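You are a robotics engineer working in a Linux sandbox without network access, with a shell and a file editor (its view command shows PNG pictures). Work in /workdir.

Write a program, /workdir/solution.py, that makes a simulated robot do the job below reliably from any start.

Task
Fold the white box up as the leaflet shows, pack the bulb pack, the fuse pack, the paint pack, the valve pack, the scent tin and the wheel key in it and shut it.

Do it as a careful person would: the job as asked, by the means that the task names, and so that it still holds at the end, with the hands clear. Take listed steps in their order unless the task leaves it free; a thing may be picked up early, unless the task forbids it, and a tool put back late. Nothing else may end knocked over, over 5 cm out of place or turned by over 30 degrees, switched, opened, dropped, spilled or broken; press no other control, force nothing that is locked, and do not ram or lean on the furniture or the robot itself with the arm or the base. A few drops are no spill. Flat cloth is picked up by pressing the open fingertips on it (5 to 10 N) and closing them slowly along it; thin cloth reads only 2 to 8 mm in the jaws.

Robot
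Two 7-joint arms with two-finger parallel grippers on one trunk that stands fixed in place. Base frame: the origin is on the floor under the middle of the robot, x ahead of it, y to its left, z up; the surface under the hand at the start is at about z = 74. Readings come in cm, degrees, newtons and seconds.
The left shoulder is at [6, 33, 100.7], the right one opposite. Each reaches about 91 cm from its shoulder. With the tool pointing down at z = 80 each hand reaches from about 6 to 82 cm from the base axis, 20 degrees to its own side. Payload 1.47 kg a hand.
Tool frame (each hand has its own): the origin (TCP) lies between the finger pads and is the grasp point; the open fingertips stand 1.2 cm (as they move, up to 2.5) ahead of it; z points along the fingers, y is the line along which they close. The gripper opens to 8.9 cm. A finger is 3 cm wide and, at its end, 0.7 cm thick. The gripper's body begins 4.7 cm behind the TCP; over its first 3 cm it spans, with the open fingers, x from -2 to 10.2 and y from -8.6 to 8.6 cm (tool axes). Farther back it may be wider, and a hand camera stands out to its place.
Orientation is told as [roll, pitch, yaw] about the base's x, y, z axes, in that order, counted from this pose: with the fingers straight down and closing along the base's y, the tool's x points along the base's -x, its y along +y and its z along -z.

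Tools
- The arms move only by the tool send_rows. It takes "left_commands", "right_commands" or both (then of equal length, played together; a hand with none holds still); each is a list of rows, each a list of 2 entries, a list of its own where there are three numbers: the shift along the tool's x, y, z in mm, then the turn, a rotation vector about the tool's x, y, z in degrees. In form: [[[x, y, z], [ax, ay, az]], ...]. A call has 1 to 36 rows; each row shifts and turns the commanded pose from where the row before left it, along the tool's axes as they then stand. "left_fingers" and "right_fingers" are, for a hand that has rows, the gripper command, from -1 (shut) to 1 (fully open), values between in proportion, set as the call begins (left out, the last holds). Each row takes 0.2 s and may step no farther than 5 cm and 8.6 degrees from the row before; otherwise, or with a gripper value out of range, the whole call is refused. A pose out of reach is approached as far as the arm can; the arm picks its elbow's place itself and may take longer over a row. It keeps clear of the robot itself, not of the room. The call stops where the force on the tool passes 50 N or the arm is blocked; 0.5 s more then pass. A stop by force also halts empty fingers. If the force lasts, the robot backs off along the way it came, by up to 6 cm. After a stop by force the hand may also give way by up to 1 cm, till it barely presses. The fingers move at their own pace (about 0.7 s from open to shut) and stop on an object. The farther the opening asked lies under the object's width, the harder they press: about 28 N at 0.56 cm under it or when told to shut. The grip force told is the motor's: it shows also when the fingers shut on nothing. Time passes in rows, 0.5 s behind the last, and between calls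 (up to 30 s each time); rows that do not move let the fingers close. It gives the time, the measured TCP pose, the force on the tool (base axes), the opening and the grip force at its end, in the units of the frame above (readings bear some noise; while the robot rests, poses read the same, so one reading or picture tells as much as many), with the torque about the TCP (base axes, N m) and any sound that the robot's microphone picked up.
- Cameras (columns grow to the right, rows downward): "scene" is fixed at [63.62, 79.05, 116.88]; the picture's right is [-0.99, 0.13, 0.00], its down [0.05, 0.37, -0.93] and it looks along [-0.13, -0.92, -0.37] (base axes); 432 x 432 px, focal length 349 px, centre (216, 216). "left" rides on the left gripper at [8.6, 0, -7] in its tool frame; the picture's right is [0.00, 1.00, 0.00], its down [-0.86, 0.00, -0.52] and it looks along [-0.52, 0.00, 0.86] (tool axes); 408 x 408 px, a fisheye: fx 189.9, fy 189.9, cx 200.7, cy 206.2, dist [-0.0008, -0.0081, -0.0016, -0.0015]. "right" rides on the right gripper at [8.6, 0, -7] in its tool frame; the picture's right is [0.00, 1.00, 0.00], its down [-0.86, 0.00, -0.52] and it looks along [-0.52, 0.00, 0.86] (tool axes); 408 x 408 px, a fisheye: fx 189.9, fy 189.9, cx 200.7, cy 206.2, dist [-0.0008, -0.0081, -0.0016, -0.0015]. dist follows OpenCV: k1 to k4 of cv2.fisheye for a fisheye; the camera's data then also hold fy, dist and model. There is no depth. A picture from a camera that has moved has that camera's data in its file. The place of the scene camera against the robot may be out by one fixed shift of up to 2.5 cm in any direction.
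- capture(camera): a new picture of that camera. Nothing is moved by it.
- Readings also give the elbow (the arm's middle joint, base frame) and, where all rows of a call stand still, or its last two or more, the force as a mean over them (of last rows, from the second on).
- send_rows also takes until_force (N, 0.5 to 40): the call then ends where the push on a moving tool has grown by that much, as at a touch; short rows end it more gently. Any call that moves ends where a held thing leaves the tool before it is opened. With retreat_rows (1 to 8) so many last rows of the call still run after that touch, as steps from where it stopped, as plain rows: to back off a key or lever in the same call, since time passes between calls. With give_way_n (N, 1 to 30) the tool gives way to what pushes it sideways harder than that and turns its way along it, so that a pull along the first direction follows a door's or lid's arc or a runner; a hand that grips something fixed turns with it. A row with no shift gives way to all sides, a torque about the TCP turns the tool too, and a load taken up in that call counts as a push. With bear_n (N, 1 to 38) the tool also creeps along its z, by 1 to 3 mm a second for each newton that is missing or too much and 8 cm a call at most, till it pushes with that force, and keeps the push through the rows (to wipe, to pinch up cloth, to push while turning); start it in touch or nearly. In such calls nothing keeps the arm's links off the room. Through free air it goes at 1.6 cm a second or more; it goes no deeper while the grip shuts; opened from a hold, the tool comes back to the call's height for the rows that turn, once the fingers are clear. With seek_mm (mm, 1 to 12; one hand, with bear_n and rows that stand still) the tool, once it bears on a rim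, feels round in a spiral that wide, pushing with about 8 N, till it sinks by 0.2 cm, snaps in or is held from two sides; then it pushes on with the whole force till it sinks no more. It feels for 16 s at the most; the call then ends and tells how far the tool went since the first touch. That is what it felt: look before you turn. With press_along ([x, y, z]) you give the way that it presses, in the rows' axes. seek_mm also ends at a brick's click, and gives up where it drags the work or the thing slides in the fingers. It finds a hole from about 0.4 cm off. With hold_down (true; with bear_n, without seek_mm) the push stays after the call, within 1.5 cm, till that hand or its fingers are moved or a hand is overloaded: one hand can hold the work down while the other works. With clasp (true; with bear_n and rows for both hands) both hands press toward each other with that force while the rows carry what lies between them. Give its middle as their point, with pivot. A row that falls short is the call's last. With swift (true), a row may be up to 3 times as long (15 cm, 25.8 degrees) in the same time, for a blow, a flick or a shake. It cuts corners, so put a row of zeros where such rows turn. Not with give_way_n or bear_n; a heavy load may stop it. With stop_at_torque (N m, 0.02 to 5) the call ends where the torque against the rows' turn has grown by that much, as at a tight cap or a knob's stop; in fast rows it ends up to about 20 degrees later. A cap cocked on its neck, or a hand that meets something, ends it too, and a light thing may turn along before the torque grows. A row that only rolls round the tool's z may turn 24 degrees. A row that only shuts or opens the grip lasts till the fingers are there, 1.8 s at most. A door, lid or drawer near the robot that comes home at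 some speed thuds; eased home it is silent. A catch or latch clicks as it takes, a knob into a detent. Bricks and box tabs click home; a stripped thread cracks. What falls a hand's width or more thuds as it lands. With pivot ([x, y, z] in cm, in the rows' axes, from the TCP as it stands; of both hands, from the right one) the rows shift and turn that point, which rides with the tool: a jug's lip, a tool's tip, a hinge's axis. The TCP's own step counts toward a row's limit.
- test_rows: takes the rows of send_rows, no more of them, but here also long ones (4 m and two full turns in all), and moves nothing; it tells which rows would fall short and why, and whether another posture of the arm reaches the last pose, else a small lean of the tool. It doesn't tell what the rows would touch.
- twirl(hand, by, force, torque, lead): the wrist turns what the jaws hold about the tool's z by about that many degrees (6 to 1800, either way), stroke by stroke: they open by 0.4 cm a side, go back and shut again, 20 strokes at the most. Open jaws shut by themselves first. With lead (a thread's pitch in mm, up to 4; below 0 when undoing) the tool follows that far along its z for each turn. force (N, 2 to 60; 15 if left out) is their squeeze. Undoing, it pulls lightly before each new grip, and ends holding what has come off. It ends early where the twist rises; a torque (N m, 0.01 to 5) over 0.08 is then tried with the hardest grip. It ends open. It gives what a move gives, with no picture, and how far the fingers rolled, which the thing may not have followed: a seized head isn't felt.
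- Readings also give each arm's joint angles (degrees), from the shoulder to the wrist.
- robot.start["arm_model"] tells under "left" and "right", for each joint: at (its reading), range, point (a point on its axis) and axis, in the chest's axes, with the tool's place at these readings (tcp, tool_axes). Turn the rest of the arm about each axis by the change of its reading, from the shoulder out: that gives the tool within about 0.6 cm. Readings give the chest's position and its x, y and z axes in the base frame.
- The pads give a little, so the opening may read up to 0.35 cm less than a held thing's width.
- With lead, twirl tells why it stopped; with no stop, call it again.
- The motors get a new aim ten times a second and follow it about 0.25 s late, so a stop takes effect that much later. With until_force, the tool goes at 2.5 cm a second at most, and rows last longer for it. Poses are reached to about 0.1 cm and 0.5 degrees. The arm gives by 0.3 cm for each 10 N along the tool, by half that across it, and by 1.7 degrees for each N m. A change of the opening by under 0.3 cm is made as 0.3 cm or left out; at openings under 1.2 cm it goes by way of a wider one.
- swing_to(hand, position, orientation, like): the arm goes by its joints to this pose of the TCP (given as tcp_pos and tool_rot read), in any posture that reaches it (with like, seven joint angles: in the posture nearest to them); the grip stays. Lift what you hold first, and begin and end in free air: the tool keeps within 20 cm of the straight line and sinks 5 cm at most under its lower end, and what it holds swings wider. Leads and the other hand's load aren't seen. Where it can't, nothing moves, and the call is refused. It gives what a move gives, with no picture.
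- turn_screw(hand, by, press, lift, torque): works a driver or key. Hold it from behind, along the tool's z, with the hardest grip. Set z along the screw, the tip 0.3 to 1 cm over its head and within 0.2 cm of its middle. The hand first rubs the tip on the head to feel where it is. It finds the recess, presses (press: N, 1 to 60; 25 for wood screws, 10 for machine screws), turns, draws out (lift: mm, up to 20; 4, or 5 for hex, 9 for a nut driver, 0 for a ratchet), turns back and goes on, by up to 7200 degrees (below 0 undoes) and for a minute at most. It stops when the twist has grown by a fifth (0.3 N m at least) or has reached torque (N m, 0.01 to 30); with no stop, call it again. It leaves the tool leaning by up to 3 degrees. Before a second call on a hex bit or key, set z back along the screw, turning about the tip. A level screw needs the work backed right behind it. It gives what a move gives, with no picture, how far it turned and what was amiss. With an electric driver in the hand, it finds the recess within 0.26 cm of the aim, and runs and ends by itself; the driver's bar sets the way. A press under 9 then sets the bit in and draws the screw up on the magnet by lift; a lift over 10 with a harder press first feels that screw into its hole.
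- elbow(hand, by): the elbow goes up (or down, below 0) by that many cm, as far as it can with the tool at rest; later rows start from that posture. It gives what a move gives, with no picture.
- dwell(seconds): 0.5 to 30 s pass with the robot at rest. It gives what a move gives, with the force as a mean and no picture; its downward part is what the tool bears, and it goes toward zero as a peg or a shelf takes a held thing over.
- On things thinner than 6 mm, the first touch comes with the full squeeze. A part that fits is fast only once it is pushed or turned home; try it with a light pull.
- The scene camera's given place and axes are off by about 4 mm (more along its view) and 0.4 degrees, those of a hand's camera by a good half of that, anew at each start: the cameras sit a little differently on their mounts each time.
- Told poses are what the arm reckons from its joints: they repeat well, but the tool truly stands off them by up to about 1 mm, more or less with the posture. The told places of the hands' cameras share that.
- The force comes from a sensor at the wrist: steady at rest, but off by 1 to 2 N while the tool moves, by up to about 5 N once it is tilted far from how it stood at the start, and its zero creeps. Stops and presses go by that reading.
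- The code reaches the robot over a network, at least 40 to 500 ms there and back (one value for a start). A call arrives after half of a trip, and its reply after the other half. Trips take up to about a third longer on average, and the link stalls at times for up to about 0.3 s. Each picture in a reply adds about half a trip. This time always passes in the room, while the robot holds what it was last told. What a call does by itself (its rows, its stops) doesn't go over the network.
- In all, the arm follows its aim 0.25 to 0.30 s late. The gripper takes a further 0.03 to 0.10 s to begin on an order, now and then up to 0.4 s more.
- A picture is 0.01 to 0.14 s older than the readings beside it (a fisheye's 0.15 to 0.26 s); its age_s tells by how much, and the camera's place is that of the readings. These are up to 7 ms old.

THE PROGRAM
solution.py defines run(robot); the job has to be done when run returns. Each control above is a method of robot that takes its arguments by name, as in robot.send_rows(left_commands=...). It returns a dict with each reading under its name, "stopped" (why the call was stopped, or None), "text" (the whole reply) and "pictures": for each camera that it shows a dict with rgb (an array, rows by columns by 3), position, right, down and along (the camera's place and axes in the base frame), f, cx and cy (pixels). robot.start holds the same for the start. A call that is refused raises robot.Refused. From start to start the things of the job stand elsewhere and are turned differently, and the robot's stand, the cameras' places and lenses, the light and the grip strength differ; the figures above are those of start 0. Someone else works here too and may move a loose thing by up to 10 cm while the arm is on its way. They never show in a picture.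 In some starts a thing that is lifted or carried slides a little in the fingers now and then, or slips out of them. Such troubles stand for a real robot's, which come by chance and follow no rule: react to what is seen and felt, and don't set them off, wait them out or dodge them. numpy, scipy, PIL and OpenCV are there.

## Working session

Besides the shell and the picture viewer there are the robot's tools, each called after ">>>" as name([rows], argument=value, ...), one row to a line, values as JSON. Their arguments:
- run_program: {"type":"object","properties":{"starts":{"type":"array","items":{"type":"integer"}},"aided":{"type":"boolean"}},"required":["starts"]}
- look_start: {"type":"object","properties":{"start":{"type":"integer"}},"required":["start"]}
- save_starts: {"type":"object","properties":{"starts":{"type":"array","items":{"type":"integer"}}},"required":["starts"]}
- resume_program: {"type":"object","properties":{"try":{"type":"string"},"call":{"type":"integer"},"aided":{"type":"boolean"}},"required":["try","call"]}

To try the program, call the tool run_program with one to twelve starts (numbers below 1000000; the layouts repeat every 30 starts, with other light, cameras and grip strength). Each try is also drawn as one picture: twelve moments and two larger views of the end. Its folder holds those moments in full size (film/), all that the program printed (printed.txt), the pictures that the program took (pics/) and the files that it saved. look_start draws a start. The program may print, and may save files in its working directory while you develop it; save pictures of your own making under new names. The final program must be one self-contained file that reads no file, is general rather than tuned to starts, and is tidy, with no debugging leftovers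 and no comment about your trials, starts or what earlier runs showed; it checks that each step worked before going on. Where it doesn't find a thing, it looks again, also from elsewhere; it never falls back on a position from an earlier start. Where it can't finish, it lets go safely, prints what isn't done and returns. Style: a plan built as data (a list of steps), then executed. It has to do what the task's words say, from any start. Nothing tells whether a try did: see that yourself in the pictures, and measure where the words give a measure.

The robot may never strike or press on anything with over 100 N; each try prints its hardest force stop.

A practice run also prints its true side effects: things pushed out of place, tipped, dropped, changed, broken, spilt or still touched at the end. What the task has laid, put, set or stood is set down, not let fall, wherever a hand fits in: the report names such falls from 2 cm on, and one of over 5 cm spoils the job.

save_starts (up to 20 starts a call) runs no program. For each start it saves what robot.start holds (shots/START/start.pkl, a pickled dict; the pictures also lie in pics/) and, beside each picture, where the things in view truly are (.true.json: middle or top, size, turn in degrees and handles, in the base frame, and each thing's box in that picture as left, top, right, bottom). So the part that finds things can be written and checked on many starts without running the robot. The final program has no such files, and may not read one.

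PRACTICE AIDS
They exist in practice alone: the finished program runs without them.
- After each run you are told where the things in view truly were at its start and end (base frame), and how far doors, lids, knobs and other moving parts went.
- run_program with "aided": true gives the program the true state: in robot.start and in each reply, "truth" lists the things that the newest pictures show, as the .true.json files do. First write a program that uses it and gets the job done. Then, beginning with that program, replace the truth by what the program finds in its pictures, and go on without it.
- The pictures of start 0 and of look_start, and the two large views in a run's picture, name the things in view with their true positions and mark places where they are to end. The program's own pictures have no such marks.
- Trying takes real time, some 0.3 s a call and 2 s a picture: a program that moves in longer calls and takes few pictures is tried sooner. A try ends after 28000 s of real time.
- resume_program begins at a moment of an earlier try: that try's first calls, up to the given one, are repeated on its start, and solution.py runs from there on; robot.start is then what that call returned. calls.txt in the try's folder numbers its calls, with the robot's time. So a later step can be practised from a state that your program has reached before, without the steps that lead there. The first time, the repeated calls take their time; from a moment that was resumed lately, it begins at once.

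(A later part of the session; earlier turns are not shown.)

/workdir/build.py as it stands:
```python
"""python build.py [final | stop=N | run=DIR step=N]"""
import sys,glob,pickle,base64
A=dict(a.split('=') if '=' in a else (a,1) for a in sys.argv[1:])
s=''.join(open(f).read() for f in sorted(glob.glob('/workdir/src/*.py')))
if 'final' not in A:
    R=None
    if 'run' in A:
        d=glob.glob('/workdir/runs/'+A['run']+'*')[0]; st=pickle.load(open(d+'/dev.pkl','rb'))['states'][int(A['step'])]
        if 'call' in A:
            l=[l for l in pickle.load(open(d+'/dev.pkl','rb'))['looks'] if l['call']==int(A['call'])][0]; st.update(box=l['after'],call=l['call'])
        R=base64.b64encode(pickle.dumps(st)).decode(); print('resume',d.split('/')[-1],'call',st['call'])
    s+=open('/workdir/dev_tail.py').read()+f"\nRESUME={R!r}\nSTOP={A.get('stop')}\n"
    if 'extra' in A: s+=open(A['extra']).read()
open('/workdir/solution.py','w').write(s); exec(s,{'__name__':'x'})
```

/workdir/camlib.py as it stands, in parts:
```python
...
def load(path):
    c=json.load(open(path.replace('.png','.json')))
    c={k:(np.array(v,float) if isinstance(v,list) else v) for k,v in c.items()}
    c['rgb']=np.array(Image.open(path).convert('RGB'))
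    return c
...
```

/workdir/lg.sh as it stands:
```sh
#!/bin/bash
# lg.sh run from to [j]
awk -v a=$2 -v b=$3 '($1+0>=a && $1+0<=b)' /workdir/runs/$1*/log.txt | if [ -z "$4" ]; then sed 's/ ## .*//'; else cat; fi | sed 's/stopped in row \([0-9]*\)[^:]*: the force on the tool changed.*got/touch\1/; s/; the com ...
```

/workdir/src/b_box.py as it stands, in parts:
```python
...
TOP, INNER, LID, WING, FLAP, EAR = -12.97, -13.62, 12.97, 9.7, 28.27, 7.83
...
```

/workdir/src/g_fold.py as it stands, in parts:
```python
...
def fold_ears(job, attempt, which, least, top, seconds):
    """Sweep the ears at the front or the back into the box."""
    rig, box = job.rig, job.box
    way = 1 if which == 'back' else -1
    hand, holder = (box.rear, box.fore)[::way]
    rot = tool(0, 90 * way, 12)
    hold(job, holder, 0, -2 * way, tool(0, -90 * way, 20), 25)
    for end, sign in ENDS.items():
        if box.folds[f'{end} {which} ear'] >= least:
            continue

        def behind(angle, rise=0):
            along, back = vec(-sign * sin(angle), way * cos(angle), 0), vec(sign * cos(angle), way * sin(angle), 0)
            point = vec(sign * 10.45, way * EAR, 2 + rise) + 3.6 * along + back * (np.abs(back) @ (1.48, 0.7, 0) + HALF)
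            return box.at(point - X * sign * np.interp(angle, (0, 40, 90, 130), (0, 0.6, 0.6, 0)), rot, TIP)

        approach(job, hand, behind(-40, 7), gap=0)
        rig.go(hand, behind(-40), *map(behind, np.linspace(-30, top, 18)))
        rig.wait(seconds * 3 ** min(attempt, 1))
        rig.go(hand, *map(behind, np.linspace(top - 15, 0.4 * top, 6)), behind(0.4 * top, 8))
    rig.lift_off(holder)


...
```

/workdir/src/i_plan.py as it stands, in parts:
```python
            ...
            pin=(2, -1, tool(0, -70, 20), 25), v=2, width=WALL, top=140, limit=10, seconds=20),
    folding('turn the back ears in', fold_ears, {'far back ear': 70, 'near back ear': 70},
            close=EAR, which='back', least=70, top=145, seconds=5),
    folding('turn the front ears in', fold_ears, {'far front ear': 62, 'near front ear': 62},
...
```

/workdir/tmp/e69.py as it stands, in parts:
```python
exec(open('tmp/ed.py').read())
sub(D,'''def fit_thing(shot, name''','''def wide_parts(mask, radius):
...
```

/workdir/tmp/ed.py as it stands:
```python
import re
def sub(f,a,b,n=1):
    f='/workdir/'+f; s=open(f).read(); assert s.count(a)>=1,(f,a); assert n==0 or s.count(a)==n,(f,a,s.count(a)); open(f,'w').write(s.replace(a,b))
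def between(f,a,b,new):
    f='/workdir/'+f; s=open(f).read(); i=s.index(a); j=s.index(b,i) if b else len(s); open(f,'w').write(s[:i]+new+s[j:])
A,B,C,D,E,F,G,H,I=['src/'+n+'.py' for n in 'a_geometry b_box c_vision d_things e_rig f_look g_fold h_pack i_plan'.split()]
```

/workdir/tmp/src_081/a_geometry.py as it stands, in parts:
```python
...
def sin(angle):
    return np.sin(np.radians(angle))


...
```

View /workdir/tmp/leaf.png

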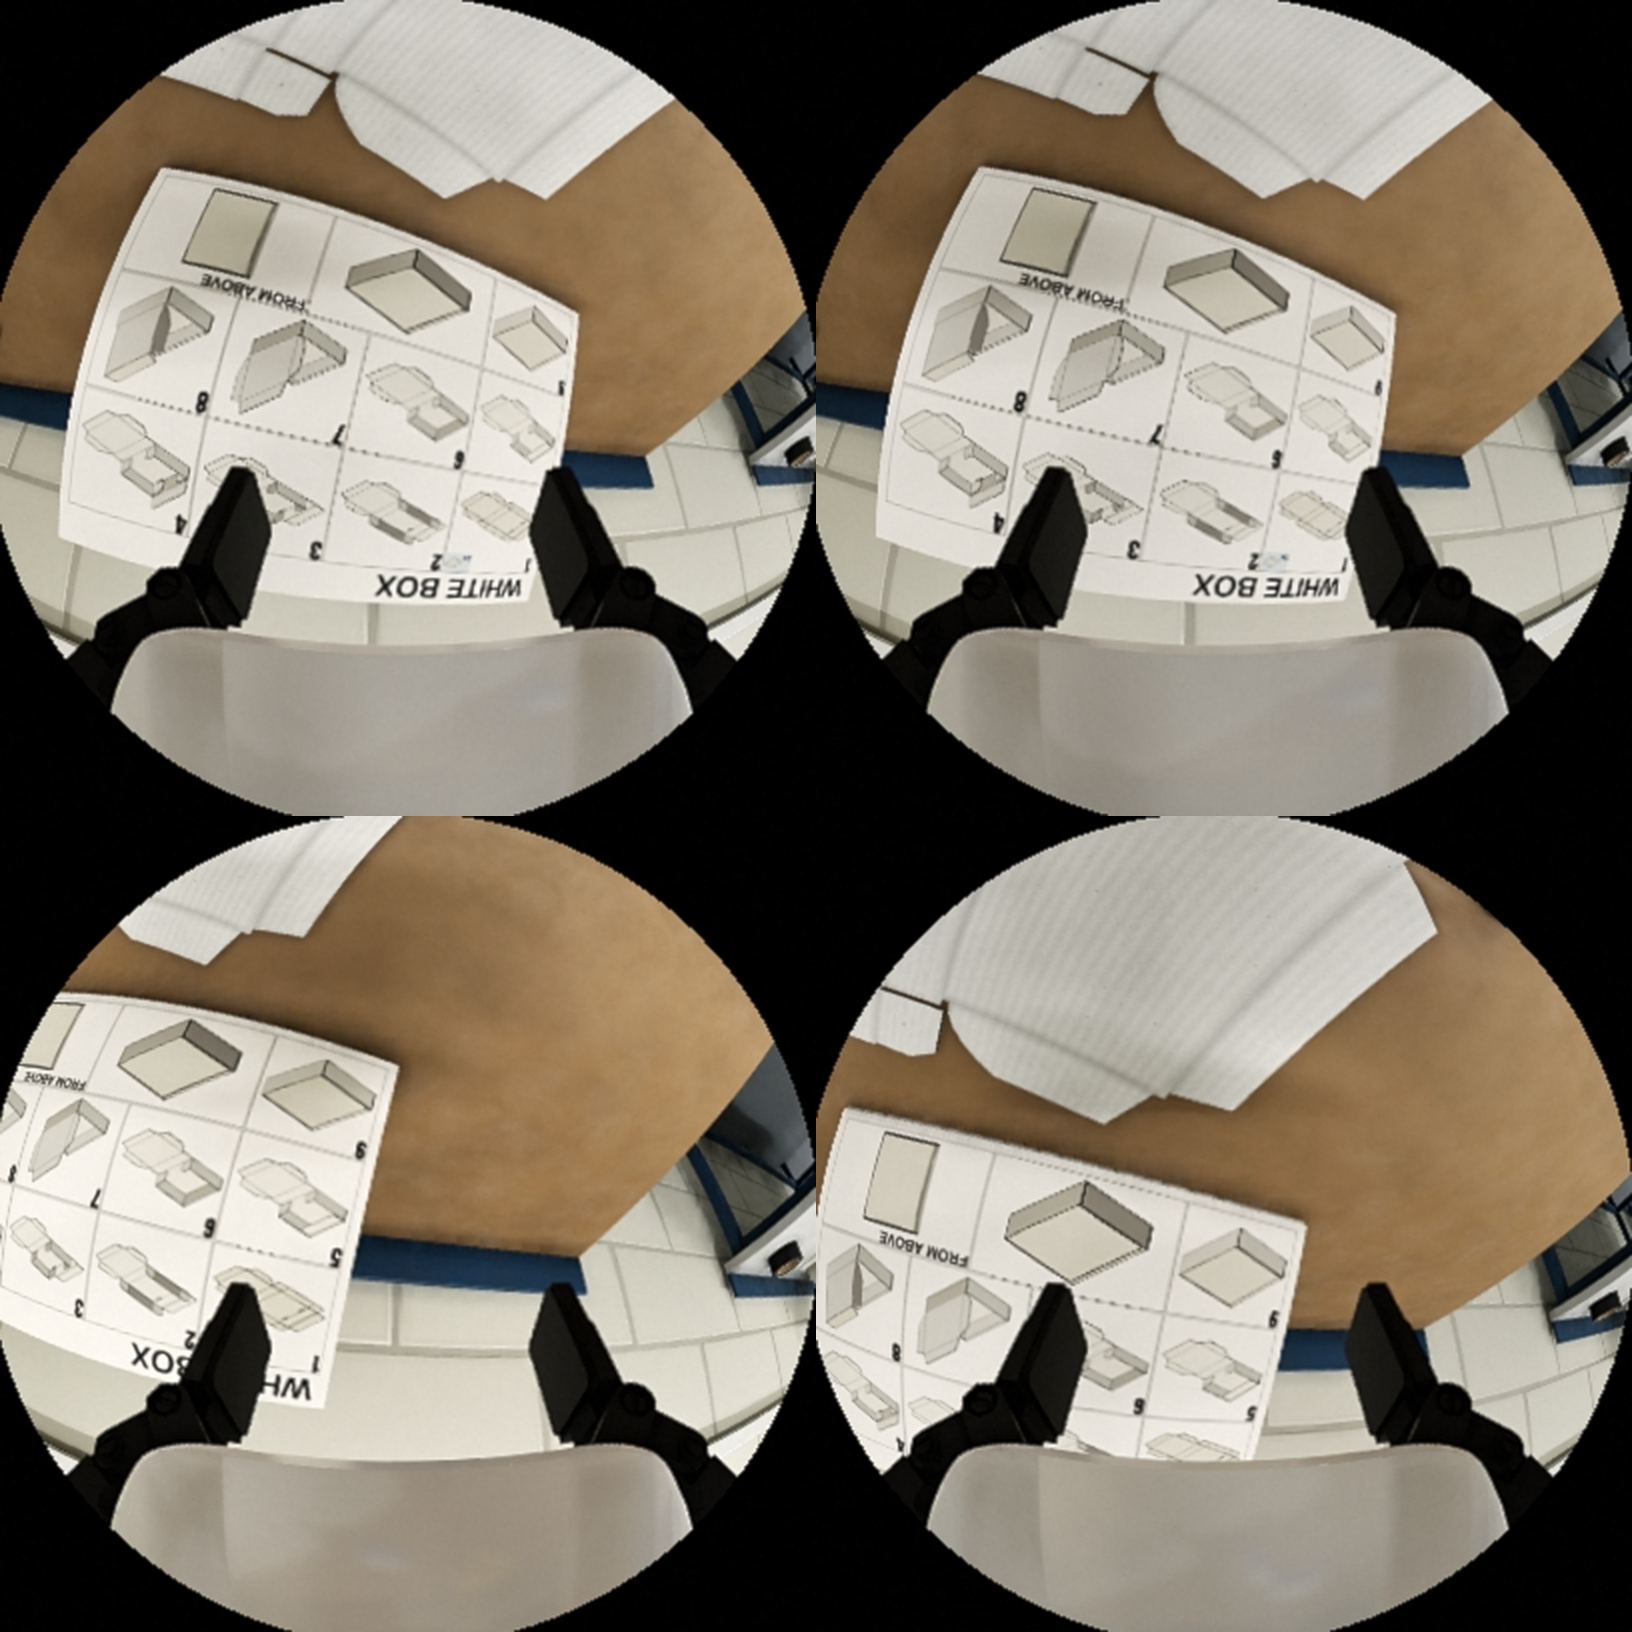

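```bash
cd /workdir && cat > tmp/t40.py <<'E'
import pickle,glob
for d in sorted(glob.glob('runs/08[4-7]_start*')):
    try: L=pickle.load(open(d+'/dev.pkl','rb'))['looks']
    except Exception as e: continue
    out=[]
    for l in L:
        if l['what'].startswith(('lock','start the back','raise the back')) and l['step']<=11:
            T=l['T']; g=lambda n:T.get('white box '+n,{}).get('now',-1)
            s=1 if __import__('math').sin(__import__('math').radians(l['after'][2]))>0 else -1
            far,near=('right','left')[::s]
            out.append('%s fBE %.1f nBE %.1f fS %.1f nS %.1f BW %.1f LID %.1f'%(l['what'][:5],g(far+' back ear'),g(near+' back ear'),g(far+' side'),g(near+' side'),g('back wall'),g('lid')))
    print(d[5:],' | '.join(out[:3]))
E
python tmp/t40.py; sed -n '/^def start_back_wall/,/^def under_lid/p' tmp/src_081/g_fold.py
```

```text
084_start115 lock  fBE 80.6 nBE 81.9 fS 89.2 nS 89.2 BW 1.1 LID -1.2 | start fBE 80.8 nBE 82.2 fS 89.1 nS 89.1 BW 20.3 LID 6.3 | raise fBE 84.5 nBE 84.5 fS 89.1 nS 89.1 BW 37.1 LID 6.7
084_start116 lock  fBE 81.5 nBE 84.0 fS 89.2 nS 89.2 BW 1.4 LID -1.4 | start fBE 81.7 nBE 84.2 fS 89.1 nS 89.2 BW 23.3 LID -1.4 | raise fBE 85.1 nBE 85.2 fS 89.1 nS 89.2 BW 40.8 LID 9.1
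084_start117 lock  fBE 81.6 nBE 81.7 fS 89.3 nS 89.3 BW -0.0 LID 0.0 | start fBE 81.8 nBE 82.0 fS 89.1 nS 89.1 BW 23.2 LID 0.0 | raise fBE 85.1 nBE 85.1 fS 89.1 nS 89.1 BW 40.4 LID 10.2
084_start118 lock  fBE 82.3 nBE 82.9 fS 89.2 nS 89.2 BW 1.1 LID -1.4 | start fBE 82.5 nBE 83.1 fS 89.1 nS 89.1 BW 23.7 LID -1.4 | raise fBE 85.1 nBE 85.2 fS 89.1 nS 89.1 BW 40.9 LID 9.1
084_start119 lock  fBE 81.6 nBE 81.2 fS 89.3 nS 89.3 BW -0.1 LID 0.1 | start fBE 81.9 nBE 81.5 fS 89.2 nS 89.2 BW 21.5 LID 0.1 | raise fBE 84.9 nBE 84.9 fS 89.2 nS 89.2 BW 38.6 LID 4.6
084_start120 lock  fBE 82.7 nBE 82.9 fS 89.2 nS 89.2 BW -0.0 LID 0.0 | start fBE 82.9 nBE 83.1 fS 89.1 nS 89.1 BW 23.3 LID 0.0 | raise fBE 85.1 nBE 85.2 fS 89.1 nS 89.1 BW 40.7 LID -0.0
084_start121 lock  fBE 82.2 nBE 82.5 fS 89.2 nS 89.2 BW 0.9 LID -1.0 | start fBE 82.5 nBE 82.7 fS 89.1 nS 89.1 BW 23.1 LID -1.0 | raise fBE 85.1 nBE 85.1 fS 89.1 nS 89.1 BW 40.4 LID 9.3
084_start122 lock  fBE 80.7 nBE 82.7 fS 89.2 nS 89.2 BW 0.9 LID -1.1 | start fBE 80.9 nBE 83.0 fS 89.1 nS 89.1 BW 21.4 LID -1.1 | raise fBE 84.8 nBE 84.8 fS 89.1 nS 89.1 BW 38.2 LID 16.2
085_start117 
086_start122 
087_start123 lock  fBE 82.1 nBE 83.7 fS 89.2 nS 89.2 BW -0.0 LID 0.0 | start fBE 82.3 nBE 84.0 fS 89.1 nS 89.2 BW 23.9 LID 0.0 | raise fBE 85.2 nBE 85.3 fS 89.1 nS 89.2 BW 41.4 LID 8.9
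087_start124 lock  fBE 81.8 nBE 82.7 fS 89.2 nS 89.2 BW -0.1 LID 0.0 | start fBE 82.0 nBE 82.9 fS 89.1 nS 89.1 BW 23.3 LID 0.0 | raise fBE 85.1 nBE 85.1 fS 89.1 nS 89.1 BW 40.8 LID 0.0
087_start125 lock  fBE 82.2 nBE 83.8 fS 89.2 nS 89.2 BW 0.9 LID -1.0 | start fBE 82.5 nBE 84.1 fS 89.1 nS 89.2 BW 23.2 LID -1.0 | raise fBE 85.1 nBE 85.2 fS 89.1 nS 89.2 BW 40.8 LID 0.0
087_start126 lock  fBE 80.6 nBE 80.5 fS 89.3 nS 89.3 BW 1.4 LID -1.2 | start fBE 80.9 nBE 80.8 fS 89.1 nS 89.1 BW 9.9 LID -1.2 | raise fBE 80.9 nBE 80.8 fS 89.1 nS 89.1 BW 4.9 LID 32.7
087_start127 lock  fBE 83.4 nBE 83.2 fS 89.3 nS 89.3 BW -0.0 LID 0.0 | start fBE 83.6 nBE 83.5 fS 89.2 nS 89.2 BW 23.8 LID 0.0 | raise fBE 85.2 nBE 85.2 fS 89.2 nS 89.2 BW 40.8 LID 0.0
087_start128 lock  fBE 81.0 nBE 83.1 fS 89.2 nS 89.2 BW -0.1 LID 0.1 | start fBE 81.3 nBE 83.3 fS 89.1 nS 89.1 BW 23.3 LID 0.1 | raise fBE 85.1 nBE 85.2 fS 89.1 nS 89.1 BW 41.0 LID 9.3
087_start129 lock  fBE 82.4 nBE 81.4 fS 89.3 nS 89.3 BW 1.0 LID -1.1 | start fBE 82.6 nBE 81.7 fS 89.1 nS 89.1 BW 23.2 LID -1.1 | raise fBE 85.1 nBE 85.1 fS 89.1 nS 89.1 BW 40.7 LID 9.2
087_start130 lock  fBE 82.7 nBE 82.7 fS 89.2 nS 89.2 BW -0.0 LID -0.0 | start fBE 83.0 nBE 82.9 fS 89.1 nS 89.1 BW 23.5 LID -0.0 | raise fBE 85.1 nBE 85.1 fS 89.1 nS 89.1 BW 40.7 LID 0.0
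087_start131 lock  fBE 81.0 nBE 82.2 fS 89.5 nS 89.5 BW -0.0 LID 0.0 | start fBE 81.3 nBE 82.4 fS 89.2 nS 89.2 BW 22.1 LID 0.0 | raise fBE 85.1 nBE 85.1 fS 89.2 nS 89.2 BW 39.6 LID 13.0
087_start132 lock  fBE 82.5 nBE 82.8 fS 89.3 nS 89.3 BW -0.0 LID 0.0 | start fBE 82.7 nBE 83.0 fS 89.1 nS 89.1 BW 24.2 LID 0.0 | raise fBE 85.2 nBE 85.2 fS 89.1 nS 89.2 BW 40.9 LID 0.0
087_start133 lock  fBE 81.5 nBE 82.2 fS 89.2 nS 89.2 BW 1.3 LID -1.3 | start fBE 81.7 nBE 82.5 fS 89.1 nS 89.1 BW 23.2 LID -1.3 | raise fBE 85.1 nBE 85.1 fS 89.1 nS 89.1 BW 40.7 LID 0.0
087_start134 lock  fBE 82.2 nBE 82.1 fS 89.2 nS 89.2 BW 1.1 LID -1.3 | start fBE 82.4 nBE 82.3 fS 89.1 nS 89.1 BW 23.0 LID -0.4 | raise fBE 85.1 nBE 85.1 fS 89.1 nS 89.1 BW 40.7 LID 0.0
def start_back_wall(job, attempt):
    """Lift the lid by its overhanging edge, so that a finger can get under it afterwards."""
    rig, box, hand, rot = job.rig, job.box, job.box.rear, tool(0, 180, 38)
    top, radius = 54 + 5 * attempt, 7.0

    def at(a, v, z):
        return box.at((a, v, z), rot, CAMERA_EDGE)

    def carrying(angle):
        edge = swing((-9.85, BACK), Y, radius, angle, 0, 0)
        return at(*(edge + Y * 0.6 * sin(angle) + 2.2 * rot[:, 2]))

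    approach(job, hand, at(-15, 22, 12), gap=0)
    hold(job, box.fore, -1, 3, tool(0, -90, 25), 28)
    rig.go(hand, at(-13, BACK + radius, 4), at(-11.5, BACK + radius, -2.4), carrying(-4))
    rig.go(hand, *map(carrying, np.linspace(0, top, 18)), step=1)
    rig.wait(5)
    rig.go(hand, *map(carrying, np.linspace(top - 8, 15, 5)), at(-14, BACK + radius, 2), at(-17, 20, 18))
    rig.lift_off(box.fore)


def under_lid(box, angle, rot, spot, inset):
```

```bash
cd /workdir && rm -rf tmp/src_087 && cp -r src tmp/src_087 && python - <<'E'
exec(open('tmp/ed.py').read())
sub(I,"close=EAR, which='back', least=70, top=145, seconds=5)","close=EAR, which='back', least=70, top=152, seconds=10)")
E
python build.py run=087_start126 step=5 stop=12; ./lg.sh 087_start126 158 178
```

```text
resume 087_start126 call 158
158 capture {'camera': 'left'}
159 t=326 l p[42.38, 18.38, 99.99] F[0.1, -0.4, 0.0] g0.0/21.0 | r* p[47.12, -11.12, 82.99] F[-0.2, 0.3, 0.3] g0.0/23.0 
160 t=331 l p[42.38, 18.38, 99.99] F[-0.1, -0.3, 0.2] g0.0/20.9 | r* p[47.17, -11.05, 76.75] F[0.1, 0.1, 1.1] g0.0/22.6 touch25
161 t=332 l p[42.35, 18.39, 100.0] F[0.0, -0.1, 0.2] g0.0/21.1 | r* p[47.11, -11.08, 76.6] F[-1.7, 1.5, 19.2] g0.0/22.8 
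162 t=333 l p[42.34, 18.39, 100.01] F[0.0, -0.2, 0.3] g0.0/21.0 | r* p[47.11, -11.09, 76.59] F[-1.5, 0.1, 24.8] g0.0/22.3 
163 capture {'camera': 'left'}
164 capture {'camera': 'right'}
165 t=336 l* p[61.22, 1.33, 85.53] F[0.1, -0.3, 0.1] g0.0/20.7 | r p[47.11, -11.09, 76.59] F[-1.8, 0.0, 24.8] g0.0/21.9 
166 t=341 l* p[54.17, -2.25, 78.55] F[-0.6, 0.2, 0.5] g0.0/21.0 | r p[47.11, -11.09, 76.59] F[-1.6, 0.1, 24.7] g0.0/22.5 
167 t=347 l p[54.16, -2.21, 78.54] F[-0.4, -0.1, 0.2] g0.0/20.7 | r p[47.12, -11.08, 76.59] F[-1.8, -0.1, 24.9] g0.0/22.3 
168 t=350 l* p[54.76, 2.98, 86.45] F[0.3, -0.5, 0.1] g0.0/20.5 | r p[47.12, -11.09, 76.59] F[-0.8, 1.5, 24.5] g0.0/22.5 
169 t=353 l* p[33.15, 1.3, 85.35] F[0.2, -0.5, 0.1] g0.0/20.8 | r p[47.12, -11.09, 76.59] F[-0.8, 1.5, 24.4] g0.0/22.6 
170 t=357 l* p[40.33, -2.25, 78.4] F[0.6, 0.0, -0.1] g0.0/21.0 | r p[47.12, -11.09, 76.59] F[-0.7, 1.4, 24.1] g0.0/22.1 
171 t=363 l p[40.33, -2.23, 78.42] F[0.7, -0.2, 0.0] g0.0/20.6 | r p[47.12, -11.1, 76.59] F[-0.9, 1.3, 24.4] g0.0/22.7 
172 t=365 l* p[39.59, 2.95, 86.34] F[0.4, -0.5, 0.0] g0.0/20.9 | r p[47.12, -11.1, 76.59] F[-0.6, 1.1, 24.0] g0.0/22.5 
173 t=366 l p[39.65, 2.93, 86.36] F[0.0, -0.3, 0.1] g0.0/21.4 | r* p[46.97, -11.16, 84.51] F[-0.3, 0.3, 0.1] g0.0/22.1 
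174 t=370 l* p[41.54, 13.17, 91.94] F[0.1, -0.5, 0.1] g0.0/20.7 | r* p[41.58, -12.04, 91.96] F[0.0, 0.3, 0.2] g0.0/22.5 
175 capture {'camera': 'right'}
176 capture {'camera': 'left'}
177 t=371 l p[41.55, 13.16, 91.94] F[0.2, -0.5, 0.0] g0.0/20.8 | r* p[41.5, -12.1, 104.97] F[-0.1, 0.1, 0.0] g0.0/22.8 
178 t=373 l p[41.48, 13.21, 91.94] F[0.1, -0.3, 0.0] g0.0/20.5 | r p[45.99, -21.96, 105.03] F[-0.4, 0.4, 0.2] g0.0/22.7 
```

>>> resume_program(try="087_start126", call=158, aided=true)

```text
start 126: the program ran to its end; ended at 685 s after 168 calls; force stops 0; side effects: none; picture: runs/088_start126/film.png
truly, at the start (base frame, cm): white box middle [61.3, 2.9, 74.1], turned -23.0 degrees; bulb pack middle [68.7, -33.4, 75.7], turned -169.0 degrees; white box inside top [61.3, 3.1, 74.3], turned -23.0 degrees; fuse pack middle [49.6, -23.8, 75.0], turned 19.0 degrees; paint pack middle [54.1, -40.2, 75.3], turned 73.0 degrees; valve pack middle [65.2, 52.1, 75.1], turned -35.0 degrees; scent tin middle [71.4, 36.8, 75.3], turned 44.0 degrees; wheel key middle [48.5, 43.8, 75.8], turned -66.0 degrees; white box left lid wing middle [58.9, 26.7, 74.1], turned to 0.0 degrees (shut 90.0, open 0.0); white box left back ear middle [53.9, 17.5, 74.1], turned to 0.0 degrees (shut 90.0, open 0.0); white box lid flap middle [73.2, 30.7, 74.1], turned to 0.0 degrees (shut 90.0, open 0.0); white box lid middle [69.4, 21.9, 74.1], turned to 0.0 degrees (shut 90.0, open 0.0); white box back wall middle [65.4, 12.6, 74.1], turned to -0.0 degrees (shut 90.0, open 0.0); white box inner wall middle [55.0, -11.8, 74.1], turned to 0.0 degrees (shut 90.0, open 0.0); white box left front ear middle [45.5, -2.0, 74.1], turned to -0.0 degrees (shut 90.0, open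 0.0); white box wall top middle [56.0, -9.3, 74.1], turned to -0.0 degrees (shut 90.0, open 0.0)
truly, at the end (base frame, cm): white box middle [47.7, -8.3, 74.1], turned 0.0 degrees; bulb pack middle [68.7, -41.6, 75.7], turned 172.0 degrees; white box inside top [47.7, -8.2, 74.3], turned 0.0 degrees; fuse pack middle [71.2, -23.4, 75.0], turned 8.0 degrees; paint pack middle [58.6, -49.2, 75.3], turned -17.0 degrees; valve pack middle [65.2, 52.1, 75.1], turned -35.0 degrees; scent tin middle [63.5, 41.4, 75.3], turned 43.0 degrees; wheel key middle [48.5, 43.8, 75.8], turned -66.0 degrees; white box lid flap middle [47.7, 16.5, 88.6], turned to 0.4 degrees (shut 90.0, open 0.0); white box wall top middle [47.7, -16.2, 78.9], turned to 90.6 degrees (shut 90.0, open 0.0); white box left side middle [37.5, -8.3, 76.6], turned to 89.3 degrees (shut 90.0, open 0.0); white box inner wall middle [47.7, -15.8, 76.6], turned to 88.5 degrees (shut 90.0, open 0.0); white box front wall middle [47.7, -16.5, 76.6], turned to 89.4 degrees (shut 90.0, open 0.0); white box left back ear middle [40.2, -0.4, 76.6], turned to 88.2 degrees (shut 90.0, open 0.0); white box right front ear middle [55.0, -16.2, 76.6], turned to 89.6 degrees (shut 90.0, open 0.0); white box back wall middle [47.7, 1.7, 75.7], turned to 40.8 degrees (shut 90.0, open 0.0)
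truly, parts that move: white box left lid wing turns from 90 (shut) to 0 (open) degrees: 0 at the start, 0 to 5.6 on the way, 5.6 at the end; white box left back ear turns from 90 (shut) to 0 (open) degrees: 0 at the start, -6.5 to 148.4 on the way, 88.2 at the end; white box lid flap turns from 90 (shut) to 0 (open) degrees: 0 at the start, 0 to 0.4 on the way, 0.4 at the end; white box lid turns from 90 (shut) to 0 (open) degrees: 0 at the start, -1.2 to 9.6 on the way, 9.3 at the end; white box back wall turns from 90 (shut) to 0 (open) degrees: -0 at the start, -0 to 88.6 on the way, 40.8 at the end; white box inner wall turns from 90 (shut) to 0 (open) degrees: 0 at the start, 0 to 109.1 on the way, 88.5 at the end; white box left front ear turns from 90 (shut) to 0 (open) degrees: -0 at the start, -6.5 to 137.4 on the way, 89.6 at the end; white box wall top turns from 90 (shut) to 0 (open) degrees: -0 at the start, -0 to 98.3 on the way, 90.6 at the end
ALL DONE t=685 troubles 0
```

```bash
cd /workdir && python - <<'E'
exec(open('tmp/ed.py').read())
sub(I,"""fold_ears, {'far back ear': 70, 'near back ear': 70},
            close=EAR, which='back', least=70, top=152, seconds=10)""","""fold_ears, {'far back ear': 80, 'near back ear': 80},
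            close=EAR, which='back', least=80, top=150, seconds=9)""")
sub(G,'''"""Sweep the ears at the front or the back into the box."""''','''"""Sweep the ears at the front or the back into the box. A back ear short of square would jam the back wall."""''')
E
cat src/d_things.py src/h_pack.py; awk 'length>120{print FILENAME": "FNR}' src/*.py
```

```text
# ---------------------------------------------------------------- finding the things to pack

def black_metal(shot):
    core = (shot.bright < -0.5) & (np.hypot(shot.red + 0.2, shot.blue - 0.33) < 0.22)
    return (cv2.dilate(np.uint8(core), np.ones((3, 3), np.uint8)) > 0) & (shot.blue < 0.55) & (shot.red > -0.42)


def black_on_card(red, blue, bright):
    """Shadows on the card are as dark as the metal, but warmer."""
    return (bright < -0.6) & (blue - red > 0.03) & (np.hypot(red, blue) < 0.2)


def tinted(low, high, least):
    """A test for a range of hues of some strength, on a picture's tones as they stand beside the card's."""
    def test(red, blue, bright):
        hue = np.degrees(np.arctan2(blue, red))
        return (np.hypot(red, blue) > least) & (hue > low) & (hue < high)

    return test


Kind = namedtuple('Kind', 'size round on_card on_wood share', defaults=[0.17])     # share: of it that shows its colour
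KINDS = {
    'bulb pack': Kind((6.2, 3.8, 3.4), False, tinted(-70, -25, 0.32),
                      lambda s: (s.red > 0.22) & (s.blue < -0.55 * s.red - 0.1)),
    'fuse pack': Kind((5.2, 4.0, 2.0), False, tinted(-175, -120, 0.08), lambda s: (s.red < -0.42) & (s.blue < 0.25)),
    'paint pack': Kind((8.4, 2.7, 2.7), False, tinted(-18, 25, 0.22),
                       lambda s: (s.red > 0.33) & (s.blue > -0.3 * s.red)),
    'valve pack': Kind((7.0, 3.6, 2.2), False, tinted(95, 145, 0.18), lambda s: (s.blue > 0.56) & (s.red < -0.3)),
    'scent tin': Kind((5.2, 5.2, 2.7), True, tinted(-105, -73, 0.3), lambda s: (np.abs(s.red + 0.1) < 0.25)
                      & (s.bright > -0.2) & (s.red + 0.55 * s.blue < -0.16) & (s.blue < 0.1)),
    'wheel key': Kind((2.8, 2.8, 3.6), True, black_on_card, black_metal, 0.6),
}
# Each thing's place in the box (a, v), and how its length is turned from v. The jaws close along a.
PLACES = {'bulb pack': (5.5, -2.5, 0), 'fuse pack': (-1.2, 4.4, 90), 'paint pack': (-6.65, -1.5, 0),
          'valve pack': (-1.0, -2.2, 0), 'scent tin': (5.4, 3.9, 0), 'wheel key': (-6.65, 5.0, 0)}
Thing = namedtuple('Thing', 'name foot yaw size merit')        # size: along yaw, across it, upright
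CIRCLE = np.array([heading(angle)[:2] for angle in range(0, 360, 20)])


def solid(thing):
    """Points whose hull is the thing."""
    if KINDS[thing.name].round:
        rings = ((0.5, 0), (0.5, 0.6), (0.4, 1)) if thing.name == 'wheel key' else ((0.5, 0), (0.5, 1))
        points = [(*(radius * way), z) for radius, z in rings for way in CIRCLE]
    else:
        points = [(x, y, z) for x in (-0.5, 0.5) for y in (-0.5, 0.5) for z in (0, 1)]
    return thing.foot + (np.array(points) * thing.size) @ spin(Z * thing.yaw).T


def in_place(box, name):
    a, v, angle = PLACES[name]
    return Thing(name, box.world((a, v, CARD)), box.lid + angle, KINDS[name].size, 1)


def lies_well(box, thing):
    """Whether a thing lies near its place, and leaves the flap and the wings room to go down inside the walls."""
    a, v, _ = box.local(solid(thing)).T
    return norm(thing.foot - in_place(box, thing.name).foot) < 2.5 and np.abs(a).max() < 9.3 and v.min() > -6.5


def stances(name):
    """The sizes with which a thing can lie on the table, the usual one first."""
    a, b, c = KINDS[name].size
    return [(a, b, c)] if KINDS[name].round else list(dict.fromkeys([(a, b, c), (a, c, b), (b, c, a)]))


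def depth_in(shot, thing, pixels):
    """How far each pixel lies inside the thing's silhouette."""
    hull = cv2.convexHull(np.float32(shot.project(solid(thing))))[:, 0]
    inward = unit((np.roll(hull, -1, 0) - hull)[:, ::-1] * (-1, 1))
    return (pixels @ inward.T - np.sum(hull * inward, 1)).min(1)


def wide_parts(mask, radius):
    """The parts of a mask that a disc of this radius reaches while it stays inside."""
    cores = cv2.distanceTransform(np.uint8(mask), cv2.DIST_L2, 5) > radius
    return cv2.distanceTransform(np.uint8(~cores), cv2.DIST_L2, 5) < 1.3 * radius


def fit_thing(shot, name, own, known, seed, boxed):
    """The pose near a pixel in which the thing's silhouette covers its own colour and no bare wood."""
    length, _, height = KINDS[name].size
    floor = TABLE + boxed * CARD
    place = shot.on_plane(seed, floor + height / 2)
    scale = shot.focal[0] / norm(place - shot.eye)
    near = known & (np.hypot(*(np.indices(own.shape) - seed[::-1, None, None])) < (length + 1.5) * scale)
    card = wide_parts(~shot.wood & (shot.bright > 0.1), 3.2 * scale)[near]     # too wide to be a pack's label
    pixels, own, bright = np.argwhere(near)[:, ::-1], own[near], shot.bright[near]
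    wood = shot.wood[near] & ~own & (not boxed)
    if wood.any():
        wood &= bright < np.percentile(bright[wood], 80) + 0.22
    evidence = own - 0.04 if boxed else np.select([own, wood, card, bright > -0.6], [1.0, -0.8, 0.0, 0.7], 0.2)
    clear = 1.0 * ~own if boxed else np.select([own, wood, bright > 0.25], [0.0, 1.0, 0.7], 0.0)

    def thing_at(p, size):
        return Thing(name, vec(p[0], p[1], floor), 20 * p[2], size, 0)

    def cost(p, size):
        return -evidence @ np.clip(depth_in(shot, thing_at(p, size), pixels) / 3 + 0.7, 0, 1)

    starts = [vec(place[0] + dx, place[1] + dy, yaw) for dx in (-1.5, 0, 1.5) for dy in (-1.5, 0, 1.5)
              for yaw in ((0,) if KINDS[name].round else np.arange(0, 9, 1.5))]
    fits = []
    for rank, size in enumerate(stances(name)):
        start = min(starts, key=lambda p: cost(p, size))
        best = minimize(cost, start, (size,), 'Nelder-Mead', options={
            'initial_simplex': start + 0.7 * np.eye(4, 3), 'xatol': 0.02, 'fatol': 1, 'maxfev': 120})
        fits.append((best.fun * (0.88 if rank else 1), thing_at(best.x, size)))
    thing = min(fits, key=lambda fit: fit[0])[1]
    depth = depth_in(shot, thing, pixels)
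    inside, around = depth > 0.5, (depth < -2) & (depth > -3 - 0.4 * scale)
    area = cv2.contourArea(cv2.convexHull(np.float32(shot.project(solid(thing)))))
    if inside.sum() < 0.5 * area or not around.any() or shot.usable[near][inside].mean() < 0.95:
        return None
    coloured = min(1, own[inside].mean() / KINDS[name].share)
    return thing._replace(merit=(1 - wood[inside].mean()) ** 2 * clear[around].mean() * coloured)


def find_thing(shots, name, allowed, edge, box=None):
    """The best match for the named thing on the table, or else in a box, at a place that allowed(point) accepts."""
    found = []
    for shot in shots:
        grid = np.moveaxis(np.indices(shot.usable.shape)[::-1], 0, -1)
        if box:
            known = shot.usable > 0
            inside = known & box.encloses(shot.on_plane(grid, TABLE + 3), -0.7)
            own = inside & KINDS[name].on_card(*(t - np.median(t[inside]) for t in (shot.red, shot.blue, shot.bright)))
        else:
            known = shot.on_plane(grid, TABLE)[..., 0] > edge + 0.4
            own = KINDS[name].on_wood(shot) & (shot.usable > 0) & known
        count, labels = cv2.connectedComponents(cv2.dilate(np.uint8(own), np.ones((7, 7), np.uint8)))
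        for label in range(1, count):
            pixels = np.argwhere((labels == label) & own)[:, ::-1]
            place = shot.on_plane(pixels.mean(0), TABLE + 2)
            sight = shot.eye - place
            area = len(pixels) * (norm(sight) / shot.focal[0]) ** 2
            if 1.2 < area < 70 and sight[2] > 0.62 * norm(sight) and allowed(place):
                found.append(fit_thing(shot, name, own, known, pixels.mean(0), box is not None))
    found = [thing for thing in found if thing and thing.merit > 0.55 and allowed(thing.foot)]
    return max(found, key=lambda thing: thing.merit, default=None)


def distance_to(points, place):
    """How far a place lies outside the hull of some points, seen from above; below 0 inside."""
    return -cv2.pointPolygonTest(cv2.convexHull(np.float32(points[:, :2])), (float(place[0]), float(place[1])), True)


# ---------------------------------------------------------------- carrying the things

LOW, CARRY, OVER_WALL = 1.3, 4.3, 6.8          # heights of a carried thing's underside
LANE, BEFORE, BEHIND = 17, -15, 33             # a thing is carried round the box at this a and these v
HEADROOM = 4.3                                 # under the shut lid
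# Fingers, links and body of a hand: where each begins along z, its span along x, its width beyond the gap.
HAND_PARTS = ((REACH, -1.5, 1.5, 1.4), (-3, -2, 2, 3), (-4.7, -4, 10.2, 4.2))
Grip = namedtuple('Grip', 'hand camera lean spot width opening cost')      # spot: the thing's foot, in tool axes


def holding(grip, foot, camera=None):
    """The hand's pose when the gripped thing stands on this point."""
    camera = grip.camera if camera is None else camera
    rot = tool(camera, camera + 180, grip.lean)
    return foot - rot @ grip.spot, rot


def room_for_hand(points, pose, gap):
    """How far some points stay from a hand that comes down to this pose."""
    x, y, z = ((points - pose[0]) @ pose[1]).T
    return np.min([np.max([z - front, back - x, x - ahead, np.abs(y) - gap / 2 - width], 0)
                   for front, back, ahead, width in HAND_PARTS], initial=10)


def best_grip(job, thing, turns):
    """The most upright grip that the arm reaches and the neighbours leave room for, or None."""
    hand = 'left' if thing.foot[1] > 0 else 'right'
    out = bearing(thing.foot - shoulder(hand))
    if job.boxed(thing.foot):                  # the camera has to keep away from the lid
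        hand, out = job.box.fore, -45 * job.box.side
    others = [solid(other) for other in job.things.values() if other.name != thing.name]
    others += [solid(in_place(job.box, name)) for name in job.packed]
    rim = job.box.rim()
    rim, grips = rim[rim[:, 2] > TABLE + 1], []
    angles = range(0, 180, 15) if KINDS[thing.name].round else turns
    for angle, lean, play in product(angles, range(0, 46, 5), (2.4, 1.1)):
        camera, width = out + wrap(thing.yaw + angle - out, 180), thing.size[0 if angle == 90 else 1]
        rot = tool(camera, camera + 180, lean)
        pads = np.interp(thing.size[2], (2.1, 2.7, 4, 9), (0.6, 1.2, 1.2, 6)) + 1.48 * sin(lean) + 0.8 * cos(lean)
        spot, opening = vec(0, 0, tip_ahead(width) - 0.8) - pads * rot[2], min(width + play, 8.88)
        pose = thing.foot - rot @ spot, rot
        fingers = [thing.foot + heading(camera) * x + heading(camera + 90) * y * (opening / 2 + 1.2)
                   for x in (-1.5, 0, 1.5) for y in (-1, 1)]
        room = min(1.5, room_for_hand(rim, pose, opening), *(distance_to(*pair) for pair in product(others, fingers)))
        misses = sum(name == thing.name and abs(wrap(camera - tried, 180)) < 20 for name, tried in job.missed)
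        cost = lean + 20 * (1.5 - room) + 10 * (play < 2) + 25 * misses + abs(camera - out) / 15
        if width < 7.5 and slack(hand, pose) > 1.5:
            grips.append(Grip(hand, camera, lean, spot, width, opening, cost))
    return min(grips, key=lambda grip: grip.cost, default=None)


def sight(job, name, turns):
    """Look at a thing from close above till it is seen where it was expected."""
    rig = job.rig
    for aside in (0, 5, -5, 0):
        thing = job.things[name]
        grip = best_grip(job, thing, turns)
        if grip is None:
            raise Trouble(f'the {name} is out of reach')
        view = camera_pose(thing.foot + Z * 20 + heading(grip.camera + 90) * aside, holding(grip, thing.foot)[1])
        if min(distance_to(job.box.rim(), point) for point in (view[0], thing.foot)) < 9:
            view = raised(view, max(0, job.box.top() - 7.5))
        rig.untwist(grip.hand)
        stand_aside(job, next(hand for hand in SIGN if hand != grip.hand))
        approach(job, grip.hand, within_reach(grip.hand, view), gap=grip.opening, still=2)
        seen = job.note_things([rig.shot(grip.hand)], [name]).get(name)
        if seen and norm(seen.foot - thing.foot) < 2.5 and seen.size == thing.size:
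            fitted = best_grip(job, seen, turns)
            if fitted and fitted.hand == grip.hand:
                return fitted, seen
    del job.things[name]
    raise Trouble(f'the {name} is not where it was')


def carry_height(job, thing, goal):
    """The key topples and rolls away if it falls, so it is kept low unless something lies in its way."""
    passed = [distance_to(vec(thing.foot, goal), other.foot) for other in job.things.values() if other is not thing]
    return LOW if thing.name == 'wheel key' and min(passed, default=99) > 9 else CARRY


def pick_up(job, grip, thing, height):
    """Grip a thing and lift it to a height."""
    rig, hand = job.rig, grip.hand
    above = holding(grip, thing.foot + Z * (OVER_WALL if job.boxed(thing.foot) else min(thing.size[2], 4) + 1))
    rig.go(hand, *rig.over(hand, above, rig.aim[hand][0][2] - TABLE), gap=grip.opening)
    if job.boxed(thing.foot):
        job.missed.append((thing.name, grip.camera))
    if not rig.go(hand, holding(grip, thing.foot), touch=4):
        if not job.boxed(thing.foot) or rig.pose(hand)[0][2] - tip_ahead(grip.opening) > TABLE + 3.3:
            raise Trouble(f'the fingers met something at the {thing.name}')
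        rig.go(hand, raised(rig.pose(hand), 0.2))              # it may lie on top of another
    for gap in np.arange(grip.width - 0.45, min(thing.size) - 0.9, -0.4):
        rig.go(hand, gap=gap, still=5)
        if rig.gripping(hand, 6):
            break
    widest = max(thing.size) if thing.name == 'wheel key' else grip.width      # it may lie on its side
    if not rig.gripping(hand, 6) or rig.gap(hand) > widest + 0.9:
        rig.go(hand, gap=grip.opening, still=3)
        raise Trouble(f'the {thing.name} is not in the grip')
    job.held, job.missed, rig.trail[hand] = hand, [], [rig.aim[hand]]
    del job.things[thing.name]
    carry(job, raised(rig.aim[hand], height))


def let_go(job):
    """Open the fingers and draw them up, clear of whatever stands between them."""
    rig, hand = job.rig, job.held
    job.held, rig.trail[hand] = None, []
    rig.go(hand, gap=rig.gap(hand) + 1.0, still=3)
    rig.lift_off(hand, by=9)


def carry(job, *way, step=3, touch=None):
    """Move the held thing. Returns False if a touch ended the move."""
    rig, hand = job.rig, job.held
    arrived = rig.go(hand, *(within_reach(hand, pose) for pose in way), step=step, touch=touch)
    if not rig.gripping(hand):
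        let_go(job)
        raise Trouble('a thing slipped out of the fingers')
    return arrived


def set_down(job, pose, anyhow=False):
    """Lower the held thing till it stands, and let go of it."""
    rig, hand = job.rig, job.held
    if carry(job, raised(pose, 1.2), touch=3):
        carry(job, raised(pose, -0.6), step=0.25, touch=2.5)
    if rig.pose(hand)[0][2] - pose[0][2] > 1.5 and not anyhow:
        raise Trouble('the place for a thing is not free')
    let_go(job)


def work_zone(job):
    """Outlines of the room that the blank sweeps on its way to the edge, and that the folding takes."""
    box, goal = job.box, work_place(job)
    shift, swivel = goal.centre - box.centre, wrap(goal.lid - box.lid)
    swept = [corners for t in (0, 0.5, 1) for corners in box.moved(*shift[:2] * t, swivel * t).corners()]
    return [np.vstack(swept), goal.world([(a, v, 0) for a in (-15, 18) for v in (-27, 41)])]


def in_the_way(job):
    zone = work_zone(job)
    return [name for name, thing in job.things.items()
            if min(distance_to(outline, point) for outline in zone for point in solid(thing)) < 1.2]


def free_place(job, thing, hand):
    """A bare place in easy reach, near the thing and clear of the work and of the other things."""
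    def room(free):
        return cv2.distanceTransform(np.uint8(free), cv2.DIST_L2, 5) * CELL - np.hypot(*thing.size[:2]) / 2

    def outside(outlines):
        free = np.ones(MAP.shape[:2], np.uint8)
        for points in outlines:
            cv2.fillPoly(free, [cv2.convexHull(np.int32(np.round(cells(points))))], 0)
        return free

    others = [solid(other) for other in job.things.values() if other is not thing]
    stretch = np.linalg.norm((MAP - shoulder(hand))[..., :2], axis=-1)
    sideways = MAP[..., 1] * SIGN[hand] - (30 if thing.size[2] > HEADROOM else 12)
    margin = np.min([room(job.bare | (outside([solid(thing)]) == 0)) - 2, room(outside(work_zone(job))) - 2.5,
                     room(outside(others)) - 4, 66 - stretch, stretch - 25, sideways, np.zeros_like(stretch)], 0)
    return MAP.reshape(-1, 3)[np.argmax(20 * margin - np.linalg.norm(MAP - thing.foot, axis=-1))]


def move_aside(job, name):
    """Move a thing to a free place on the table. One that stands on end or on its rim is laid down there."""
    box, (grip, thing) = job.box, sight(job, name, (0, 90))
    foot, v = free_place(job, thing, grip.hand), box.local(thing.foot)[1]
    camera, height, way = bearing(foot - shoulder(grip.hand)), carry_height(job, thing, foot), []
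    if job.boxed(thing.foot):
        way += [((LANE, min(v, 3), OVER_WALL), grip.camera)]
    if box.top() > 2 and any(distance_to(box.rim(), point) < 5 for point in np.linspace(thing.foot, foot, 12)):
        way += [((LANE, end.clip(BEFORE, BEHIND), height), 0) for end in (v, box.local(foot)[1])]
    pick_up(job, grip, thing, OVER_WALL if job.boxed(thing.foot) else height)
    carry(job, *(holding(grip, box.world(point), turned) for point, turned in way),
          holding(grip, foot + Z * height, camera))
    point, rot = holding(grip, foot, camera)
    if thing.size[2] > HEADROOM:
        thing = thing._replace(size=KINDS[name].size)
        point, rot = holding(grip._replace(lean=grip.lean + 55), foot + Z * 1.3, camera)
    elif name == 'scent tin' and job.rig.gap(grip.hand) < 4:
        rot = rot @ spin(X * 40 * SIGN[grip.hand])
    carry(job, (point + Z * min(height, 3), rot))
    set_down(job, (point, rot))
    job.things[name] = thing._replace(foot=foot, yaw=thing.yaw + camera - grip.camera)


def make_room(job, attempt):
    for name in in_the_way(job):
        move_aside(job, name)


def room_made(job, attempt):
    return surveyed(job) and not in_the_way(job)


def handy(job, name):
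    """Whether a thing can go into the box as it lies."""
    thing = job.things[name]
    grip = best_grip(job, thing, PLACES[name][2:])
    return grip and grip.lean == 0 and grip.cost < 32 and thing.size[2] < HEADROOM and not job.boxed(thing.foot)


def put_in(job, grip, thing):
    """Carry a thing low to the box, round the raised lid if need be, and set it in its place."""
    box, place = job.box, PLACES[thing.name][:2]
    (a, v, _), camera, height = box.local(thing.foot), box.lid + 180, carry_height(job, thing, box.centre)
    if v > BEFORE:
        way = [((LANE, v.clip(3, BEHIND), height), 0), ((LANE, 3, height), 0), ((LANE, 3, OVER_WALL), camera)]
    else:
        way = [((a.clip(3, 12), BEFORE, z), camera) for z in (height, OVER_WALL)]
    pick_up(job, grip, thing, height)
    carry(job, *(holding(grip, box.world(point), turned) for point, turned in way + [((*place, OVER_WALL), camera)]))
    set_down(job, holding(grip, box.world((*place, CARD)), camera))
    job.packed.add(thing.name)


def slide_free(job, name):
    """Slide a thing that has fallen into the box under a fingertip, to where the fingers get round it."""
    rig, box, thing = job.rig, job.box, job.things[name]
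    others = [solid(in_place(box, other)) for other in job.packed]

    def cost(shift):
        slid = thing._replace(foot=thing.foot + shift)
        grip, points = best_grip(job, slid, (0, 90)), solid(slid)
        free = all(distance_to(*pair) > -0.3 for pair in product(others, points)) and box.encloses(points).all()
        return (grip.cost if grip and free else 200) + 3 * norm(shift)

    shift = min((heading(angle) * length for length in (0, 2, 4) for angle in range(0, 360, 45)), key=cost)
    if norm(shift) > 0:
        hand, rot = box.fore, tool()
        approach(job, hand, (thing.foot + Z * 12, rot), gap=0, still=1)
        zero = rig.force(hand)
        if not rig.go(hand, (thing.foot + Z * 4, rot), touch=3):
            rig.bear(hand, 6, zero)
            rig.go(hand, (rig.aim[hand][0] + shift * 1.15, rot), step=0.5)
            job.things[name] = thing._replace(foot=thing.foot + shift)
        rig.lift_off(hand)


def pack(job, attempt, name):
    """Put a thing in. One that lies amiss in the box is taken out first; if it can't be, it is left there."""
    if job.boxed(job.things[name].foot):
        if attempt > 4:
            return job.marks.add(name + ' left')
        slide_free(job, name)
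        return move_aside(job, name)
    for _ in range(3):
        if handy(job, name):
            grip, thing = sight(job, name, PLACES[name][2:])
            if handy(job, name):
                return put_in(job, grip, thing)
        move_aside(job, name)


def take_stock(job, name):
    """See whether a thing lies well, and has knocked no other aside. If it isn't seen, what was felt counts."""
    shots, felt = look(job, {'back wall': 30}), name in job.packed
    job.packed.discard(name)
    job.things.pop(name, None)
    if name not in job.note_things(shots, [name]):
        survey(job)
    if felt and lies_well(job.box, job.things.get(name, in_place(job.box, name))):
        job.things.pop(name, None)
        job.packed.add(name)
    if not any(job.boxed(thing.foot) for thing in job.things.values()):
        seen = [job.find_boxed(shots, other) for other in job.packed - {name}]
        job.things.update({thing.name: thing for thing in seen if thing and not lies_well(job.box, thing)})
        job.packed -= set(job.things)
```

```bash
cd /workdir && python build.py
```

```text
(no output)
```

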